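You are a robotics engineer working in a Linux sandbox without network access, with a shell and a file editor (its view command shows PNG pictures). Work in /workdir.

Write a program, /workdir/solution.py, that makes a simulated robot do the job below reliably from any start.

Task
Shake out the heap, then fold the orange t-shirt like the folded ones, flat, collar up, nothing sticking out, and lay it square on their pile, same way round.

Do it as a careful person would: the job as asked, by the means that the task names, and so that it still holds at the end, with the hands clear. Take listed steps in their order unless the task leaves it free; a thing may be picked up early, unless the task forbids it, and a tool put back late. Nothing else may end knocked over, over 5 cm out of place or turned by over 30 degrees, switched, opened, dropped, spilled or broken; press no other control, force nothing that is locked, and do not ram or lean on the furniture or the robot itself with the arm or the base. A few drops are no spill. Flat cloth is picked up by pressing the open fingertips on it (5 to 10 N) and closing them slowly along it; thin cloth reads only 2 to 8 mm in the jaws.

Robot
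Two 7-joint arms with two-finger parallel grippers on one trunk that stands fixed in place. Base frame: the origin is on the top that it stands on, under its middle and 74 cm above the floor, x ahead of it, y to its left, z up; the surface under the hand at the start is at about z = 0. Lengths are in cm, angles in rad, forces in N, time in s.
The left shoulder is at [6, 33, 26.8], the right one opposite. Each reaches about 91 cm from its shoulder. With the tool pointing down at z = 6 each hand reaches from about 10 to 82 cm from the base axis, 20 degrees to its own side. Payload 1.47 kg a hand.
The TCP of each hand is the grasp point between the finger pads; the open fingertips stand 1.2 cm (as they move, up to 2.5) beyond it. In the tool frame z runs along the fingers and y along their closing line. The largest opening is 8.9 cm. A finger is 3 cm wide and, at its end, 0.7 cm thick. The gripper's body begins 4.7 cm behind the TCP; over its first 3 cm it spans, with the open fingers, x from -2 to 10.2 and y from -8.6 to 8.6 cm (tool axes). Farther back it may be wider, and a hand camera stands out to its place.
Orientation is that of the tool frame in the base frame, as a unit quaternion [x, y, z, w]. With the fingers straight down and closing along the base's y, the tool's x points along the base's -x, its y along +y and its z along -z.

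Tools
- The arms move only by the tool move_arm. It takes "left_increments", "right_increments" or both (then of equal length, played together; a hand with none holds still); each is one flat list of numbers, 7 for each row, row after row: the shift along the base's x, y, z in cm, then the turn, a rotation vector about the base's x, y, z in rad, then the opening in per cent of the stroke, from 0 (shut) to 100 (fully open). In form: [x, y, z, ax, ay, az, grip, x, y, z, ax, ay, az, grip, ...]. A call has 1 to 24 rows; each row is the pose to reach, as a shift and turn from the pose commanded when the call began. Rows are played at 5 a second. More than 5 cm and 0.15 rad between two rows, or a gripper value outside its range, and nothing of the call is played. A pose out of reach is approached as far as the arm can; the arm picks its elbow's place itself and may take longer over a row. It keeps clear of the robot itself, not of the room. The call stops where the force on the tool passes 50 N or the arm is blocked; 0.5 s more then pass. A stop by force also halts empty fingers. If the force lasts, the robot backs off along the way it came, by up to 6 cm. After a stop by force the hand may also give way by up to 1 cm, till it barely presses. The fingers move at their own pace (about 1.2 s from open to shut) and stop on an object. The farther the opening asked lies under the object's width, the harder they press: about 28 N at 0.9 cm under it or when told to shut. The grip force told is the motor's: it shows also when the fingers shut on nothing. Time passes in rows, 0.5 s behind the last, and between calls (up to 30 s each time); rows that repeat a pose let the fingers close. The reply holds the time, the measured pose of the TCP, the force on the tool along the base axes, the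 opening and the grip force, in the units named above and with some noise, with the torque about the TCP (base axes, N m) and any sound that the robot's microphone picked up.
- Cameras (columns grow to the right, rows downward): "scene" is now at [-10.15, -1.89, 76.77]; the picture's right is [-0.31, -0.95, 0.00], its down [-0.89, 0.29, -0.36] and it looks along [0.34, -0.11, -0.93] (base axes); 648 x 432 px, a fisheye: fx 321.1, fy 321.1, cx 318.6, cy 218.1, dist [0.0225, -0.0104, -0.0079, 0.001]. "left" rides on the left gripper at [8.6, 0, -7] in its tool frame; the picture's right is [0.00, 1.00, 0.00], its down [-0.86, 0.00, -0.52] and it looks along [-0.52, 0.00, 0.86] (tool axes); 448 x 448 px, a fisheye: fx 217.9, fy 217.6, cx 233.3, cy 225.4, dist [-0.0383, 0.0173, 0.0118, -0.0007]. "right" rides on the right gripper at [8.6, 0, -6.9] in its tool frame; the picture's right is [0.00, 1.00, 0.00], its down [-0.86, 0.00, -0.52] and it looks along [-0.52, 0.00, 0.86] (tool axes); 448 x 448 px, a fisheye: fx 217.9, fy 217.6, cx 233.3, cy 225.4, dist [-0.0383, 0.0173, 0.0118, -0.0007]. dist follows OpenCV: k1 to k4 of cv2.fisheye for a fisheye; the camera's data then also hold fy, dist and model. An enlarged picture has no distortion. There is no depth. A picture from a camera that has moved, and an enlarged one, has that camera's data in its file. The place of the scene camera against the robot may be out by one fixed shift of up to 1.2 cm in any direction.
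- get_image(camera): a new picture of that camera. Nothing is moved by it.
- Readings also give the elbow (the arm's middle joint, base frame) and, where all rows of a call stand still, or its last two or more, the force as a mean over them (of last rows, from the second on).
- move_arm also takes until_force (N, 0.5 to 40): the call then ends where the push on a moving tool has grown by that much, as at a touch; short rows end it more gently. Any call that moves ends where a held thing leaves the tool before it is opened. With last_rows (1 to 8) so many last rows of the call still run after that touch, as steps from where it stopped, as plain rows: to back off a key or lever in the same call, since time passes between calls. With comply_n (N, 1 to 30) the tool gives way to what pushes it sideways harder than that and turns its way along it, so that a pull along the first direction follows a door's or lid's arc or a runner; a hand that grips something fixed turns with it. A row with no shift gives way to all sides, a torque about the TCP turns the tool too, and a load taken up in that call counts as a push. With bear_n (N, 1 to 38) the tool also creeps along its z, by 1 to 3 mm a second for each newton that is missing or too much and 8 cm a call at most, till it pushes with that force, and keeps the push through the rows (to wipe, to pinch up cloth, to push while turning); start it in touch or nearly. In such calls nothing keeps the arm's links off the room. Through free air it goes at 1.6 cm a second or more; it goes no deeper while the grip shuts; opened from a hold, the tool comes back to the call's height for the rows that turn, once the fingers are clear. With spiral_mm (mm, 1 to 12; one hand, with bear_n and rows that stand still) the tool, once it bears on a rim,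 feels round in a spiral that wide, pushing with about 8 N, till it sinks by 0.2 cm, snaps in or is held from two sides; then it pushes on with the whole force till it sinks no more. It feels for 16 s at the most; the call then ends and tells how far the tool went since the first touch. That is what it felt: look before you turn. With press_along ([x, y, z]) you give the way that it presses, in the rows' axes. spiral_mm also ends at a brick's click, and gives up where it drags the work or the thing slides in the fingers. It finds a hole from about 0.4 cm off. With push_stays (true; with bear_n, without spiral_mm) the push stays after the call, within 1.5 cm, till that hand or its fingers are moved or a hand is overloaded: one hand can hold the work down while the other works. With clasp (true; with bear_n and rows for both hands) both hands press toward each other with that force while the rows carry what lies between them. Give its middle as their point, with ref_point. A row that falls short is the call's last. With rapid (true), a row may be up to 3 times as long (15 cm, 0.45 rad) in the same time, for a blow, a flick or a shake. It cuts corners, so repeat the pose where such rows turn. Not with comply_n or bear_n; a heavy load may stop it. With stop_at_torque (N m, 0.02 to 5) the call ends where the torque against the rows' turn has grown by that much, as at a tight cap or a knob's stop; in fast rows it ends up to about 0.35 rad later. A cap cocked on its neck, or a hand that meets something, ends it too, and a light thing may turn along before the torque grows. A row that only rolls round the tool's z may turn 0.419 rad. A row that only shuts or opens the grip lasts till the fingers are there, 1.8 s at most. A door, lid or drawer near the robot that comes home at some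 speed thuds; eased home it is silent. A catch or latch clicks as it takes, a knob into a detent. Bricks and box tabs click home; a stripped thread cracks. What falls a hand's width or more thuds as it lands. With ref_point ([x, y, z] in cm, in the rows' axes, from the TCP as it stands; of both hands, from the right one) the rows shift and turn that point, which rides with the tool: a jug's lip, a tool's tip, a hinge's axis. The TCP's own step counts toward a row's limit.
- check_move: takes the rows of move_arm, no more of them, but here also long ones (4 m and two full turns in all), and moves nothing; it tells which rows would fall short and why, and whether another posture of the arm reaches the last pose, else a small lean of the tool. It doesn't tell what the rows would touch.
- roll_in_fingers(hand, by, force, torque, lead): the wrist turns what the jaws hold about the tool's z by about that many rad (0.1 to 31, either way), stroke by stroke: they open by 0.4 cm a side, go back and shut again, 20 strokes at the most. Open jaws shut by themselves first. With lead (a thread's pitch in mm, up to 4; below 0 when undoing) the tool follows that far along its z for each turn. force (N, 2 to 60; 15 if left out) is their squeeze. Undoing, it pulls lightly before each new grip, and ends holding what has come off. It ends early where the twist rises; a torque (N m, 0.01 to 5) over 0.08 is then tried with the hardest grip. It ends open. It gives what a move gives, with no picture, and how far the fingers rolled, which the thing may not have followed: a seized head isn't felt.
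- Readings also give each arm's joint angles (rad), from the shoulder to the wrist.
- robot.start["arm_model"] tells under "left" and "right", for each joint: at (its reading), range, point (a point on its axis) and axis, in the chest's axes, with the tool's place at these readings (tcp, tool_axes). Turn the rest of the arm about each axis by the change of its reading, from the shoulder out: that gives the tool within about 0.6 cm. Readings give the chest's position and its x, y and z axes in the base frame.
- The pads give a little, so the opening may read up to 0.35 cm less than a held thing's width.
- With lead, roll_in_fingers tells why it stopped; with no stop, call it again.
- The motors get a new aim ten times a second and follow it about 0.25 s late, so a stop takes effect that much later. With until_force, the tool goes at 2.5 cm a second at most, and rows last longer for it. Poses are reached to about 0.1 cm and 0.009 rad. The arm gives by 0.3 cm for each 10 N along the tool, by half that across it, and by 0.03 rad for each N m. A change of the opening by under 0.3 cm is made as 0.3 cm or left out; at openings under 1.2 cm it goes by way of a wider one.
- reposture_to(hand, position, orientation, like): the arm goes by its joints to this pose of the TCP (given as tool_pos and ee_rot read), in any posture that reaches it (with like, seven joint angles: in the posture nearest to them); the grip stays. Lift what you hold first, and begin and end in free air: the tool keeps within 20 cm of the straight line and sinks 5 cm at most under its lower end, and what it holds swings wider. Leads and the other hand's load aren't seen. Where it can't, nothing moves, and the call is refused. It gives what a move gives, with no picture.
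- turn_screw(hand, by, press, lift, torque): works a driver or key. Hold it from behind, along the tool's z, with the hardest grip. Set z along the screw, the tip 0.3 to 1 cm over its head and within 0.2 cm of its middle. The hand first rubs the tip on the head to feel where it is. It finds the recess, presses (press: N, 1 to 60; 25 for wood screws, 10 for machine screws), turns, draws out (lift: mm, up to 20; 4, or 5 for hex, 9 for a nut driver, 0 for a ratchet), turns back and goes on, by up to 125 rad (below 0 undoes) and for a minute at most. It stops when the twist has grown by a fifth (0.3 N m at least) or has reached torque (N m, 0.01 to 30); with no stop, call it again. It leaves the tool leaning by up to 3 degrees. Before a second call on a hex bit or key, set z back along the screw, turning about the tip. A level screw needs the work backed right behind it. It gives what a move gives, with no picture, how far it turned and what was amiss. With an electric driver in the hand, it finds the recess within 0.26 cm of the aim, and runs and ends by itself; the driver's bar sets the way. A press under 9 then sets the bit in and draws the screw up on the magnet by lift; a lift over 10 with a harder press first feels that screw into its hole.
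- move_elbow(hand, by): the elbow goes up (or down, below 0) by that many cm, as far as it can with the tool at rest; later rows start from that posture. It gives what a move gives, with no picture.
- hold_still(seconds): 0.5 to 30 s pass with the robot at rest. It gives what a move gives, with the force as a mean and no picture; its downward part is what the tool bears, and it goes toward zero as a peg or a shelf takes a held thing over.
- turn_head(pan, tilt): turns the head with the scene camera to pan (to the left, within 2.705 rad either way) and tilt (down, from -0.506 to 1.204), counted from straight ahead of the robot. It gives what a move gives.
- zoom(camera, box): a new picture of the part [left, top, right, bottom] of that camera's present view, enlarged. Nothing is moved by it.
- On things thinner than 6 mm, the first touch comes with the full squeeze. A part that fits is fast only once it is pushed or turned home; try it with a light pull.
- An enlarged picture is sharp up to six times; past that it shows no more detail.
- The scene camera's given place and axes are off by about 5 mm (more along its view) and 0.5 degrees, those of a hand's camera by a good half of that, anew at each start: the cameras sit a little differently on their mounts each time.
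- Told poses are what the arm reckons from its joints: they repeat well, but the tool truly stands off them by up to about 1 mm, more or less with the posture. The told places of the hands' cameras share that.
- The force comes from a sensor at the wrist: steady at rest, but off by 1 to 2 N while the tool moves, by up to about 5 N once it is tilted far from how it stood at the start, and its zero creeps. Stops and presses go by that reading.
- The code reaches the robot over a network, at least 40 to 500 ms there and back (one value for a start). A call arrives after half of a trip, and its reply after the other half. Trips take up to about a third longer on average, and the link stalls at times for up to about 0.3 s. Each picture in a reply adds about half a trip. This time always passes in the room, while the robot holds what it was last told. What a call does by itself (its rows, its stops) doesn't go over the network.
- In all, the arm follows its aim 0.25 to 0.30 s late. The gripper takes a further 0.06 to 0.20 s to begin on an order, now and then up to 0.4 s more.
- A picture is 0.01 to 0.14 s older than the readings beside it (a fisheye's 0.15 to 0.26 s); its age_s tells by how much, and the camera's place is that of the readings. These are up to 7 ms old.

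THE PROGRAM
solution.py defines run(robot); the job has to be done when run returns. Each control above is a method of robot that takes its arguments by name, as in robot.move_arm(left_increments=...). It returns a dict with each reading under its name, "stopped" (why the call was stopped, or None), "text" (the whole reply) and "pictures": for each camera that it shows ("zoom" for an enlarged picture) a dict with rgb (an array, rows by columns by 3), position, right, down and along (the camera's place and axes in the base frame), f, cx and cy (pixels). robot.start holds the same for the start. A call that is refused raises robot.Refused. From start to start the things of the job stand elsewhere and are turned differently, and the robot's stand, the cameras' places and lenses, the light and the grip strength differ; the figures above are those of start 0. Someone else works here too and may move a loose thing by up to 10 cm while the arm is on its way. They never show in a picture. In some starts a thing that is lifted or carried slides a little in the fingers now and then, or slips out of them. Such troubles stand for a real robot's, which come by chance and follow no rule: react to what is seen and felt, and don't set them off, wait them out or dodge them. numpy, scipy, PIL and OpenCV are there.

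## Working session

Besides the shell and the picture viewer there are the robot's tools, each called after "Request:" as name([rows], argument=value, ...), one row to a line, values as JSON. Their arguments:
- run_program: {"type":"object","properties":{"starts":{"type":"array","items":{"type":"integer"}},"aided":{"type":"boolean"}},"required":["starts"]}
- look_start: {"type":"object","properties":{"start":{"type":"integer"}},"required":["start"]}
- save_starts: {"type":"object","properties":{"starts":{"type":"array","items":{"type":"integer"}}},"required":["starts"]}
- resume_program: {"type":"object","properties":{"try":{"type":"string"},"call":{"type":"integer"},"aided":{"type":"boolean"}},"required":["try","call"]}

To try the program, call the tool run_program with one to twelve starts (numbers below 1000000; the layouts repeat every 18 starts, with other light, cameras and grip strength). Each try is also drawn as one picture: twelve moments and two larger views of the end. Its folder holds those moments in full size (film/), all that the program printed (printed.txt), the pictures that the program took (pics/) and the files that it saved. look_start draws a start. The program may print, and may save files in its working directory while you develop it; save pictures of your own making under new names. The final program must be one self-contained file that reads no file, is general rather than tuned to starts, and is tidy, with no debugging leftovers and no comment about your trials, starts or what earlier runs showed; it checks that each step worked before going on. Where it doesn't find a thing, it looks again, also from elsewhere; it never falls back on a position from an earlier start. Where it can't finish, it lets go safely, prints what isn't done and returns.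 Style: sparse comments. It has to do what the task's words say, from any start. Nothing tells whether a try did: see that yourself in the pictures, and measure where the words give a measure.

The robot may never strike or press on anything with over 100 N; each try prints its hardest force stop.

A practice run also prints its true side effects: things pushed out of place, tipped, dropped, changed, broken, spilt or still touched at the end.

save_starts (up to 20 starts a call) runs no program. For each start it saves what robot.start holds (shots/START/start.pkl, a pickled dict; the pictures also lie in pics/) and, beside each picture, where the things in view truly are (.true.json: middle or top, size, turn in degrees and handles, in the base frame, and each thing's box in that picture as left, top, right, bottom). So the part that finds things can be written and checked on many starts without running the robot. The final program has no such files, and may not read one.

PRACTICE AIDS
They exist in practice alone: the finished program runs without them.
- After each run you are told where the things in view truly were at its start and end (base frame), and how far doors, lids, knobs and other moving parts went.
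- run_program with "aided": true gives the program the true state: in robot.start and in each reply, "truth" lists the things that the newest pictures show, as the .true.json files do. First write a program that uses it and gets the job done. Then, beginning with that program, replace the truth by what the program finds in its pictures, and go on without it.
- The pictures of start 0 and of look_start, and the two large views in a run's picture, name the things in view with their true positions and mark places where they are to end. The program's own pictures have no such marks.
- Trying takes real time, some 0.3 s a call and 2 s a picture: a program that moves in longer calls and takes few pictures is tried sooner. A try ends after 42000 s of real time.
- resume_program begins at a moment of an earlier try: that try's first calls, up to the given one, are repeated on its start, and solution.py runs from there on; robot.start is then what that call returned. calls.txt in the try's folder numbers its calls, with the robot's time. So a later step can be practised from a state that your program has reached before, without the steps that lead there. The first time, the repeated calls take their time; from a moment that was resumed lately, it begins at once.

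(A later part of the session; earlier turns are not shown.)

```bash
cd /workdir/dev; cat replay.py t8.py sheet.py fin.py pin2.py; ls ../runs | tail -14; grep -hE "^(look|match|hanging|span|RETRY|TIME|DONE)" ../runs/012_start{19,22}/log.txt | cut -c1-260
```

```text
"""Rebuilds a Job at each look of a recorded try."""
import sys,json,glob,cv2,re,ast,os,numpy as np
os.makedirs('/tmp/rep_start0',exist_ok=True); os.chdir('/tmp/rep_start0')
sys.path.insert(0,'/workdir'); import solution as S
S.dev_look=lambda *a:None
LINES=[]
S.log=lambda *a:LINES.append(' '.join(map(str,a)))
def load(f):
    p=json.load(open(f[:-4]+'.json')); p['rgb']=cv2.imread(f)[...,::-1].copy(); return p
def looks(rnd,s):
    d=glob.glob(f'/workdir/runs/{rnd:03d}_*start{s}')[0]
    files=[f for f in sorted(glob.glob(d+'/pics/*.png')) if '/000_' not in f]; k=0; seq=[]
    for l in open(d+'/log.txt'):
        if l[0]=='#' and re.search(r':(get_image|zoom) ',l): seq.append(('pic',files[k])); k+=1
        elif l[0]=='#': seq.append(('move',None))
        elif l.startswith('look '): seq.append(('look',l))
    pics=[f for t,f in seq if t=='pic']
    import pickle
    st=pickle.load(open(f'/workdir/shots/{s%18}/start.pkl','rb'))
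    q=[]; hp=pics[2:4]
    class R:
        start=st
        def zoom(self,**k): return {'pictures':{'zoom':load(q.pop(0))}}
        def get_image(self,camera): return {'pictures':{camera:load(hp.pop(0))}}
    J=S.Job(R()); J.scene=load(pics[0]); J.set_table(); q.append(pics[1])
    J.from_above=lambda pts:[J.hand_picture('left') for p in pts]
    assert J.find_pile(),'no pile'; n=0
    J.find_pile=lambda:LINES.append('PILE MOVED') and False
    J.hp,J.seq=hp,seq
    for i,(t,l) in enumerate(seq):
        if t=='look':
            n+=1; q[:]=[seq[i-1][1]]; J.look(); q[:]=[seq[i+1][1] if i+1<len(seq) and seq[i+1][0]=='pic' and 'zoom' in seq[i+1][1] else seq[i-1][1]]*3
            J.pic={**load(seq[i-1][1])}; J.pic['position']=np.array(J.pic['position'])+S.vec(J.shift,0); J.i=i
            m=re.search(r'\{.*\}',l)
            yield n,J,ast.literal_eval(m[0]) if m else None
"""t8.py ROUND starts: what the present code decides at each recorded look"""
from replay import *
import multiprocessing as mp
rnd=int(sys.argv[1])
def one(s):
    out,ims=[],[]
    for n,J,t in looks(rnd,s):
        act=[]
        im=S.top_view(J.pic,0.4)[...,::-1].copy(); px=lambda p:S.to_px(p).astype(int)
        def pairs(J,rim,corners,pairs):
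            for p in rim.edge[rim.stitched][::3]: cv2.circle(im,px(p),2,(0,255,255),-1)
            for i in corners: cv2.line(im,px(rim.edge[i]),px(rim.edge[i]+S.unit(rim.out[i])*3),(255,0,0),2)
        S.dev_pairs=pairs
        def two(ends,hem):
            act.append(f'two hem={hem}')
            for p,_ in ends: cv2.circle(im,px(p),8,(0,255,0) if hem else (255,255,255),3)
            J.held=[p for p,_ in ends]
        def one_(p,out,z=0): act.append('one'); cv2.circle(im,px(p),8,(255,0,255),3); J.held=[np.array([38,-42])]
        def side(f,s_):
            act.append(f'side {s_}'); J.frame,J.folded=f,(*J.folded,s_)
            for p in f.at(*S.SHIRT.T): cv2.circle(im,px(p),1,(0,255,0),-1)
        J.shake_two,J.shake_one,J.fold_side=two,one_,side
        J.fold_half=lambda f:act.append('half'); J.tow=lambda k:act.append('tow'); J.carry=lambda *a:act.append('carry'); J.search=lambda:act.append('search'); J.laid=None
        J.look=lambda:None; J.hem_holds=0
        J.step(); del J.look
        if J.mask is not None: cv2.polylines(im,[px(S.outline(J.mask))],True,(255,255,0),1)
        out.append(f'{s}.{n} {act} | '+' | '.join(LINES)); LINES.clear()
        im=cv2.resize(im[20:400,160:660],(330,250),interpolation=cv2.INTER_AREA); cv2.putText(im,f'{s}.{n} {act}',(4,14),0,0.45,(255,255,0),1); ims.append(im)
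    return out,ims
res=mp.Pool(6).map(one,[int(v) for v in sys.argv[2].split(',')])
for o,_ in res: print('\n'.join(l[:330] for l in o))
a=sum((i for _,i in res),[]); a+=[a[0]*0]*(-len(a)%7)
cv2.imwrite('/workdir/pics/m.png',np.vstack([np.hstack(a[i:i+7]) for i in range(0,len(a),7)]))
"""sheet.py ROUND starts(comma) pattern [cols] [width]: contact sheet into pics/m.png"""
import sys,glob,cv2,numpy as np,os
rnd,starts,pat=sys.argv[1:4]; cols=int(sys.argv[4]) if len(sys.argv)>4 else 0; W=int(sys.argv[5]) if len(sys.argv)>5 else 380
rows=[]
for s in starts.split(','):
    fs=[f for p in pat.split(',') for f in sorted(glob.glob(f'/workdir/runs/{int(rnd):03d}_*start{s}/{p}')) if '/000_' not in f]
    r=[]
    for f in fs:
        im=cv2.imread(f)
        if os.environ.get('CROP') and 'look' in f:
            a=[int(v) for v in os.environ['CROP'].split(',')]; im=im[a[0]:a[1],a[2]:a[3]]
        im=cv2.resize(im,(W,int(im.shape[0]*W/im.shape[1])),interpolation=cv2.INTER_AREA)
        cv2.putText(im,f'{s} {os.path.basename(f)[:-4]}',(4,14),0,0.45,(255,255,0),1); r.append(im)
    rows.append(r)
if cols:
    a=sum(rows,[]); rows=[a[i:i+cols] for i in range(0,len(a),cols)]
n=max(map(len,rows)); out=[]
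for r in rows:
    if not r: continue
    H=max(i.shape[0] for i in r); o=np.zeros((H,n*W,3),np.uint8)
    for j,i in enumerate(r): o[:i.shape[0],j*W:(j+1)*W]=i
    out.append(o)
cv2.imwrite('/workdir/pics/m.png',np.vstack(out))
"""fin.py ROUND starts: last hand picture over the pile (top view) with the pile's true box, and the scene zoom"""
import sys,json,glob,cv2,numpy as np,ast
sys.path.insert(0,'/workdir'); import solution as S
def load(f):
    p=json.load(open(f[:-4]+'.json')); p['rgb']=cv2.imread(f)[...,::-1].copy(); return p
cells=[]; W=int(sys.argv[3]) if len(sys.argv)>3 else 480
for s in sys.argv[2].split(','):
    d=glob.glob(f'/workdir/runs/{int(sys.argv[1]):03d}_*start{s}')[0]
    th=json.load(open(f'/workdir/shots/{int(s)%18}/pics/000_scene.true.json'))['things']
    F=S.Frame(th[1]['centre'][:2],np.radians(th[1]['yaw']-90))
    p=load(sorted(glob.glob(d+'/pics/*left.png'))[-1])
    a,b=np.meshgrid(np.linspace(-16,16,W),np.linspace(16,-16,W))
    uv=S.project(p,np.dstack([F.at(a,b),np.full(a.shape,5.4)])).astype(np.float32)
    im=cv2.remap(p['rgb'],uv[...,0],uv[...,1],cv2.INTER_CUBIC)[...,::-1].copy()
    px=lambda ab:np.int32((np.array(ab)*[1,-1]+16)*W/32)
    for m,c in ((0,(0,255,0)),(2.5,(255,0,0)),(-2.5,(255,0,0))): cv2.rectangle(im,px((-10.75-m,-12.2-m)),px((10.75+m,12.2+m)),c,1)
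    try: e=[l for l in open(d+'/log.txt') if l.startswith('end [')]
    except OSError: e=[]
    if e:
        t=ast.literal_eval(e[-1][4:])[0]; q=F.of(np.array(t['corners'])[:,:2])
        for v in q: cv2.circle(im,px(v),3,(0,255,255),-1)
        print(s,'centre',F.of(np.array(t['centre'][:2])).round(1),'corners',q.round(1).tolist(),'neck',F.of(np.array(t['neck'][:2])).round(1),'top',t['top_z'])
    cv2.putText(im,s,(4,14),0,0.5,(255,255,0),1)
    z=cv2.imread(sorted(glob.glob(d+'/pics/*zoom.png'))[-1]); z=cv2.resize(z[120:560,120:560],(W,W))
    cells.append(np.vstack([im,z]))
n=min(len(cells),2000//W); cells+=[cells[0]*0]*(-len(cells)%n)
cv2.imwrite('/workdir/pics/m.png',np.vstack([np.hstack(cells[i:i+n]) for i in range(0,len(cells),n)]))
"""pin2.py ROUND starts [W] [only-miss]: finger placement of each pinch on the hand's picture"""
import sys,json,glob,cv2,re,numpy as np
sys.path.insert(0,'/workdir'); import solution as S
def load(f):
    p=json.load(open(f[:-4]+'.json')); p['rgb']=cv2.imread(f)[...,::-1].copy(); return p
cells=[];W=int(sys.argv[3]) if len(sys.argv)>3 else 160; miss=len(sys.argv)>4; R=9
for s in sys.argv[2].split(','):
    d=glob.glob(f'/workdir/runs/{int(sys.argv[1]):03d}_*start{s}')[0]
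    L=[l for l in open(d+'/log.txt') if l[0]=='#']
    allp=sorted(f for h in S.HANDS for f in glob.glob(d+f'/pics/*_{h}.png') if '/000_' not in f); k=0; pend=[]
    st=lambda l,h:(lambda m:(np.array(eval(m[1])),np.array(eval(m[2])),float(m[3]),float(m[4])))(re.search(r'\| '+h[0]+r' (\[.*?\]) F(\[.*?\]) o([-\d.]+) g([-\d]+)',l))
    for i,l in enumerate(L):
        if ':get_image' in l and 'survey' not in l:
            f=allp[k];k+=1
            if 'hand_picture' in l: pend.append(f)
        elif 'pinch:move' in l and pend and 'hand_picture' in L[i-1]:
            j=i
            while j+1<len(L) and 'pinch:move' in L[j+1]: j+=1
            for f in pend:
                h='left' if 'left' in f else 'right'; p=load(f)
                y=np.array(p['right']); z=-0.516*np.array(p['down'])+0.857*np.array(p['along'])
                p0,f0,o0,_=st(l,h); p1,f1,o1,g1=st(L[j],h); tip=p1+2.5*z
                if miss and o1>0.1: continue
                u=S.unit(y[:2]); v=S.perp(u)
                a,b=np.meshgrid(np.linspace(-R,R,W),np.linspace(R,-R,W))
                uv=S.project(p,np.dstack([tip[:2]+a[...,None]*u+b[...,None]*v,np.full(a.shape,0.3)])).astype(np.float32)
                im=cv2.remap(p['rgb'],uv[...,0],uv[...,1],cv2.INTER_CUBIC)[...,::-1].copy()
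                px=lambda ab:np.int32((np.array(ab)*[1,-1]+R)*W/2/R)
                for sg in (1,-1): cv2.rectangle(im,px((sg*o0/2,-1.5)),px((sg*(o0/2+.7),1.5)),(0,255,0) if o1>0.1 else (0,0,255),1)
                cv2.putText(im,f'{s}{L[j].split()[0]}{h[0]} o{o1}',(2,12),0,0.4,(255,255,0),1); cv2.putText(im,f'g{g1:.0f} F{f1[2]} L{np.arccos(-z[2]):.2f} r{y[2]:.2f}',(2,W-5),0,0.4,(255,255,0),1)
                cells.append(im)
            pend=[]
        elif ':move_arm' in l or 'zoom' in l: pend=[]
n=min(len(cells),2000//W); cells+=[cells[0]*0]*(-len(cells)%n)
cv2.imwrite('/workdir/pics/m.png',np.vstack([np.hstack(cells[i:i+n]) for i in range(0,len(cells),n)]))
011_start70
011_start73
012_start19
012_start22
012_start24
012_start72
012_start80
012_start81
012_start82
012_start86
012_start87
012_start88
012_start89
012_start91
look 1 298 {'top_z': 12.8, 'own_corners': [[43.3, -23.4, 0.2], [35.4, -25.4, 0.2], [33.5, -13.2, 0.1], [41.2, -30.3, 0.4]], 'lies_open': 0.17, 'neck': [27.3, -17.4, 0.1]}
match () [ 66.7 -44.2] 2.97 hem 0 off 0.2 over 0.16 sleeve 25.2 ease 0.0
hanging 54.6 pale 0.069
look 2 461 {'top_z': 6.1, 'own_corners': [[31.6, -16.9, 0.2], [32.3, -10.8, 1.1], [39.6, -27.8, 2.3], [36.1, -23.0, 4.8]], 'lies_open': 0.26, 'neck': [38.1, -42.7, 2.4]}
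match () [ 44.9 -58.2] 2.33 hem 0 off 0.46 over 0.0 sleeve 25.0 ease 0.0
hanging 30.7 pale 0.0
span 37.8 hem False
look 3 682 {'top_z': 4.5, 'own_corners': [[29.9, 14.4, 2.3], [51.3, 18.3, 0.7], [38.3, -14.3, 0.4], [42.6, -3.5, 0.5]], 'lies_open': 0.37, 'neck': [54.7, -20.6, 2.6]}
match () [ 60.1 -25.1] 1.62 hem 0 off 0.34 over 7.56 sleeve 24.6 ease 0.0
hanging 30.2 pale 0.0
span 53.5 hem False
look 4 1221 {'top_z': 3.1, 'own_corners': [[55.8, 23.4, 2.3], [32.6, 1.7, 1.2], [54.0, -29.7, 0.7], [21.6, 9.4, 0.9]], 'lies_open': 0.67, 'neck': [30.1, -17.1, 0.4]}
match () [68.5 14.1] 3.84 hem 0 off 0.05 over 0.0 sleeve 19.7 ease 0.0
hanging 44.2 pale 0.039
span 34.1 hem False
look 5 1505 {'top_z': 3.2, 'own_corners': [[21.3, 20.0, 0.9], [15.3, -6.9, 0.2], [40.0, -18.5, 0.3], [51.2, 13.3, 1.4]], 'lies_open': 0.81, 'neck': [51.7, -15.1, 1.6]}
match () [62.2 -6.8] 3.16 hem 0 off 0.27 over 19.52 sleeve 15.0 ease 0.2
hanging 49.1 pale 0.0
span 27.6 hem True
look 6 1365 {'top_z': 3.5, 'own_corners': [[55.5, 10.2, 3.0], [55.2, -16.1, 0.6], [24.5, -21.6, 0.8], [28.6, 12.4, 0.5]], 'lies_open': 0.75, 'neck': [10.7, -2.2, 0.4]}
match () [ 40.3 -36. ] 1.65 hem 0 off 0.56 over 15.72 sleeve 25.2 ease 0.4
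hanging 48.5 pale 0.0
span 28.6 hem True
look 7 1339 {'top_z': 4.4, 'own_corners': [[56.0, 12.0, 2.0], [54.0, -14.8, 1.4], [23.3, -22.7, 0.4], [27.9, 13.1, 0.6]], 'lies_open': 0.74, 'neck': [10.7, -3.1, 0.5]}
match () [ 18.6 -16.7] 0.68 hem 0 off 0.42 over 16.56 sleeve 15.0 ease 0.6
hanging 28.0 pale 0.0
span 40.4 hem False
look 8 1136 {'top_z': 3.3, 'own_corners': [[24.4, 22.4, 1.2], [21.8, -10.9, 0.2], [49.3, -22.9, 0.4], [46.6, 23.0, 1.5]], 'lies_open': 0.62, 'neck': [38.3, -0.9, 0.9]}
TIME
look 1 313 {'top_z': 12.8, 'own_corners': [[38.3, -18.4, 0.2], [30.4, -20.3, 0.2], [28.5, -8.2, 0.1], [36.2, -25.3, 0.4]], 'lies_open': 0.17, 'neck': [22.3, -12.4, 0.1]}
match () [ 59.  -42.3] 2.86 hem 0 off 0.24 over 0.12 sleeve 25.2 ease 0.0
hanging 54.4 pale 0.028
look 2 495 {'top_z': 5.7, 'own_corners': [[30.9, -17.3, 0.2], [30.8, -10.6, 0.9], [41.0, -28.5, 1.9], [32.9, -23.1, 3.8]], 'lies_open': 0.26, 'neck': [36.9, -42.9, 1.3]}
match () [  7.1 -50.7] 0.39 hem 1.5 off 0.28 over 1.12 sleeve 23.3 ease 0.0
hanging 33.3 pale 0.0
span 41.0 hem False
look 3 1239 {'top_z': 4.3, 'own_corners': [[20.9, 13.4, 0.2], [48.7, 18.8, 1.1], [34.2, -10.6, 0.1], [21.8, -22.8, 1.1]], 'lies_open': 0.63, 'neck': [48.2, -20.5, 2.5]}
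match () [37.8 20.3] 4.8 hem 3 off 0.33 over 0.0 sleeve 15.9 ease 0.0
hanging 48.6 pale 0.0
span 29.0 hem True
look 4 1439 {'top_z': 4.0, 'own_corners': [[51.3, 12.0, 0.2], [52.4, -18.6, 2.3], [26.5, -19.9, 0.1], [22.7, 17.6, 0.7]], 'lies_open': 0.74, 'neck': [10.8, -5.3, 0.5]}
match () [61.1 -4.6] 3.18 hem 0 off 0.28 over 1.48 sleeve 19.7 ease 0.0
hanging 49.5 pale 0.0
span 31.2 hem True
look 5 1660 {'top_z': 2.6, 'own_corners': [[57.3, 12.8, -2.5], [58.1, -20.3, 0.7], [20.0, -26.3, 1.2], [21.7, 22.3, 0.8]], 'lies_open': 0.9, 'neck': [11.9, -1.6, 0.5]}
match () [60.9 -3.6] 3.12 hem 0 off 0.01 over 0.0 sleeve 21.0 ease 0.2
look 6 1235 {'top_z': 3.3, 'own_corners': [[58.8, 4.8, 0.9], [58.0, -15.1, -3.4], [23.1, -24.9, 1.2], [22.1, -1.2, 2.3]], 'lies_open': 0.68, 'neck': [12.9, 0.2, 0.4]}
match (1,) [62.6 -1. ] 3.1 hem 0 off 0.1 over 0.16 sleeve 22.7 ease 1
look 7 933 {'top_z': 3.1, 'own_corners': [[59.3, 5.8, -1.2], [59.8, -7.9, -0.3], [27.7, -4.0, 2.3], [24.4, -0.3, 1.4]], 'lies_open': 0.52, 'neck': [13.7, -0.4, 0.4]}
match (1, -1) [62.6 -0.5] 3.15 hem 0 off 0.05 over 2.6 sleeve 25.1 ease 1
look 8 456 {'top_z': 5.1, 'own_corners': [[58.4, 4.6, -0.6], [58.9, -9.7, 0.5], [38.6, -9.9, 1.6], [40.6, 6.6, 2.0]], 'lies_open': 0.29, 'neck': [59.2, 0.0, -0.6]}
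match (1, -1) [76.9  2.2] 3.2 hem 0 off 0.4 over 20.2 sleeve 25.1 ease 1
match (1,) [78.6  2.2] 3.2 hem 1.5 off 0.26 over 0.0 sleeve 15.0 ease 1
hanging 38.9 pale 0.039
look 9 550 {'top_z': 5.0, 'own_corners': [[36.8, -16.7, 1.9], [28.7, -8.4, 0.5], [36.5, -7.2, 1.1], [36.0, -33.3, 2.0]], 'lies_open': 0.28, 'neck': [40.9, -19.4, 1.8]}
match () [ 47.9 -53.7] 2.38 hem 0 off 0.32 over 1.84 sleeve 25.2 ease 0.4
hanging 28.6 pale 0.0
span 45.8 hem False
look 10 1078 {'top_z': 3.9, 'own_corners': [[31.5, 8.4, 0.2], [45.6, 23.1, 0.2], [18.0, -4.1, 1.1], [43.0, -17.0, 0.6]], 'lies_open': 0.55, 'neck': [38.4, -24.3, 0.2]}
TIME
```

```bash
cd /workdir/dev; CROP=0,380,60,560 python3 sheet.py 12 19,22,24,82,91,80,88 'look*.png' 10 200; python3 -c "
import cv2; print(cv2.imread('/workdir/pics/m.png').shape)"
```

```text
(1064, 2000, 3)
```

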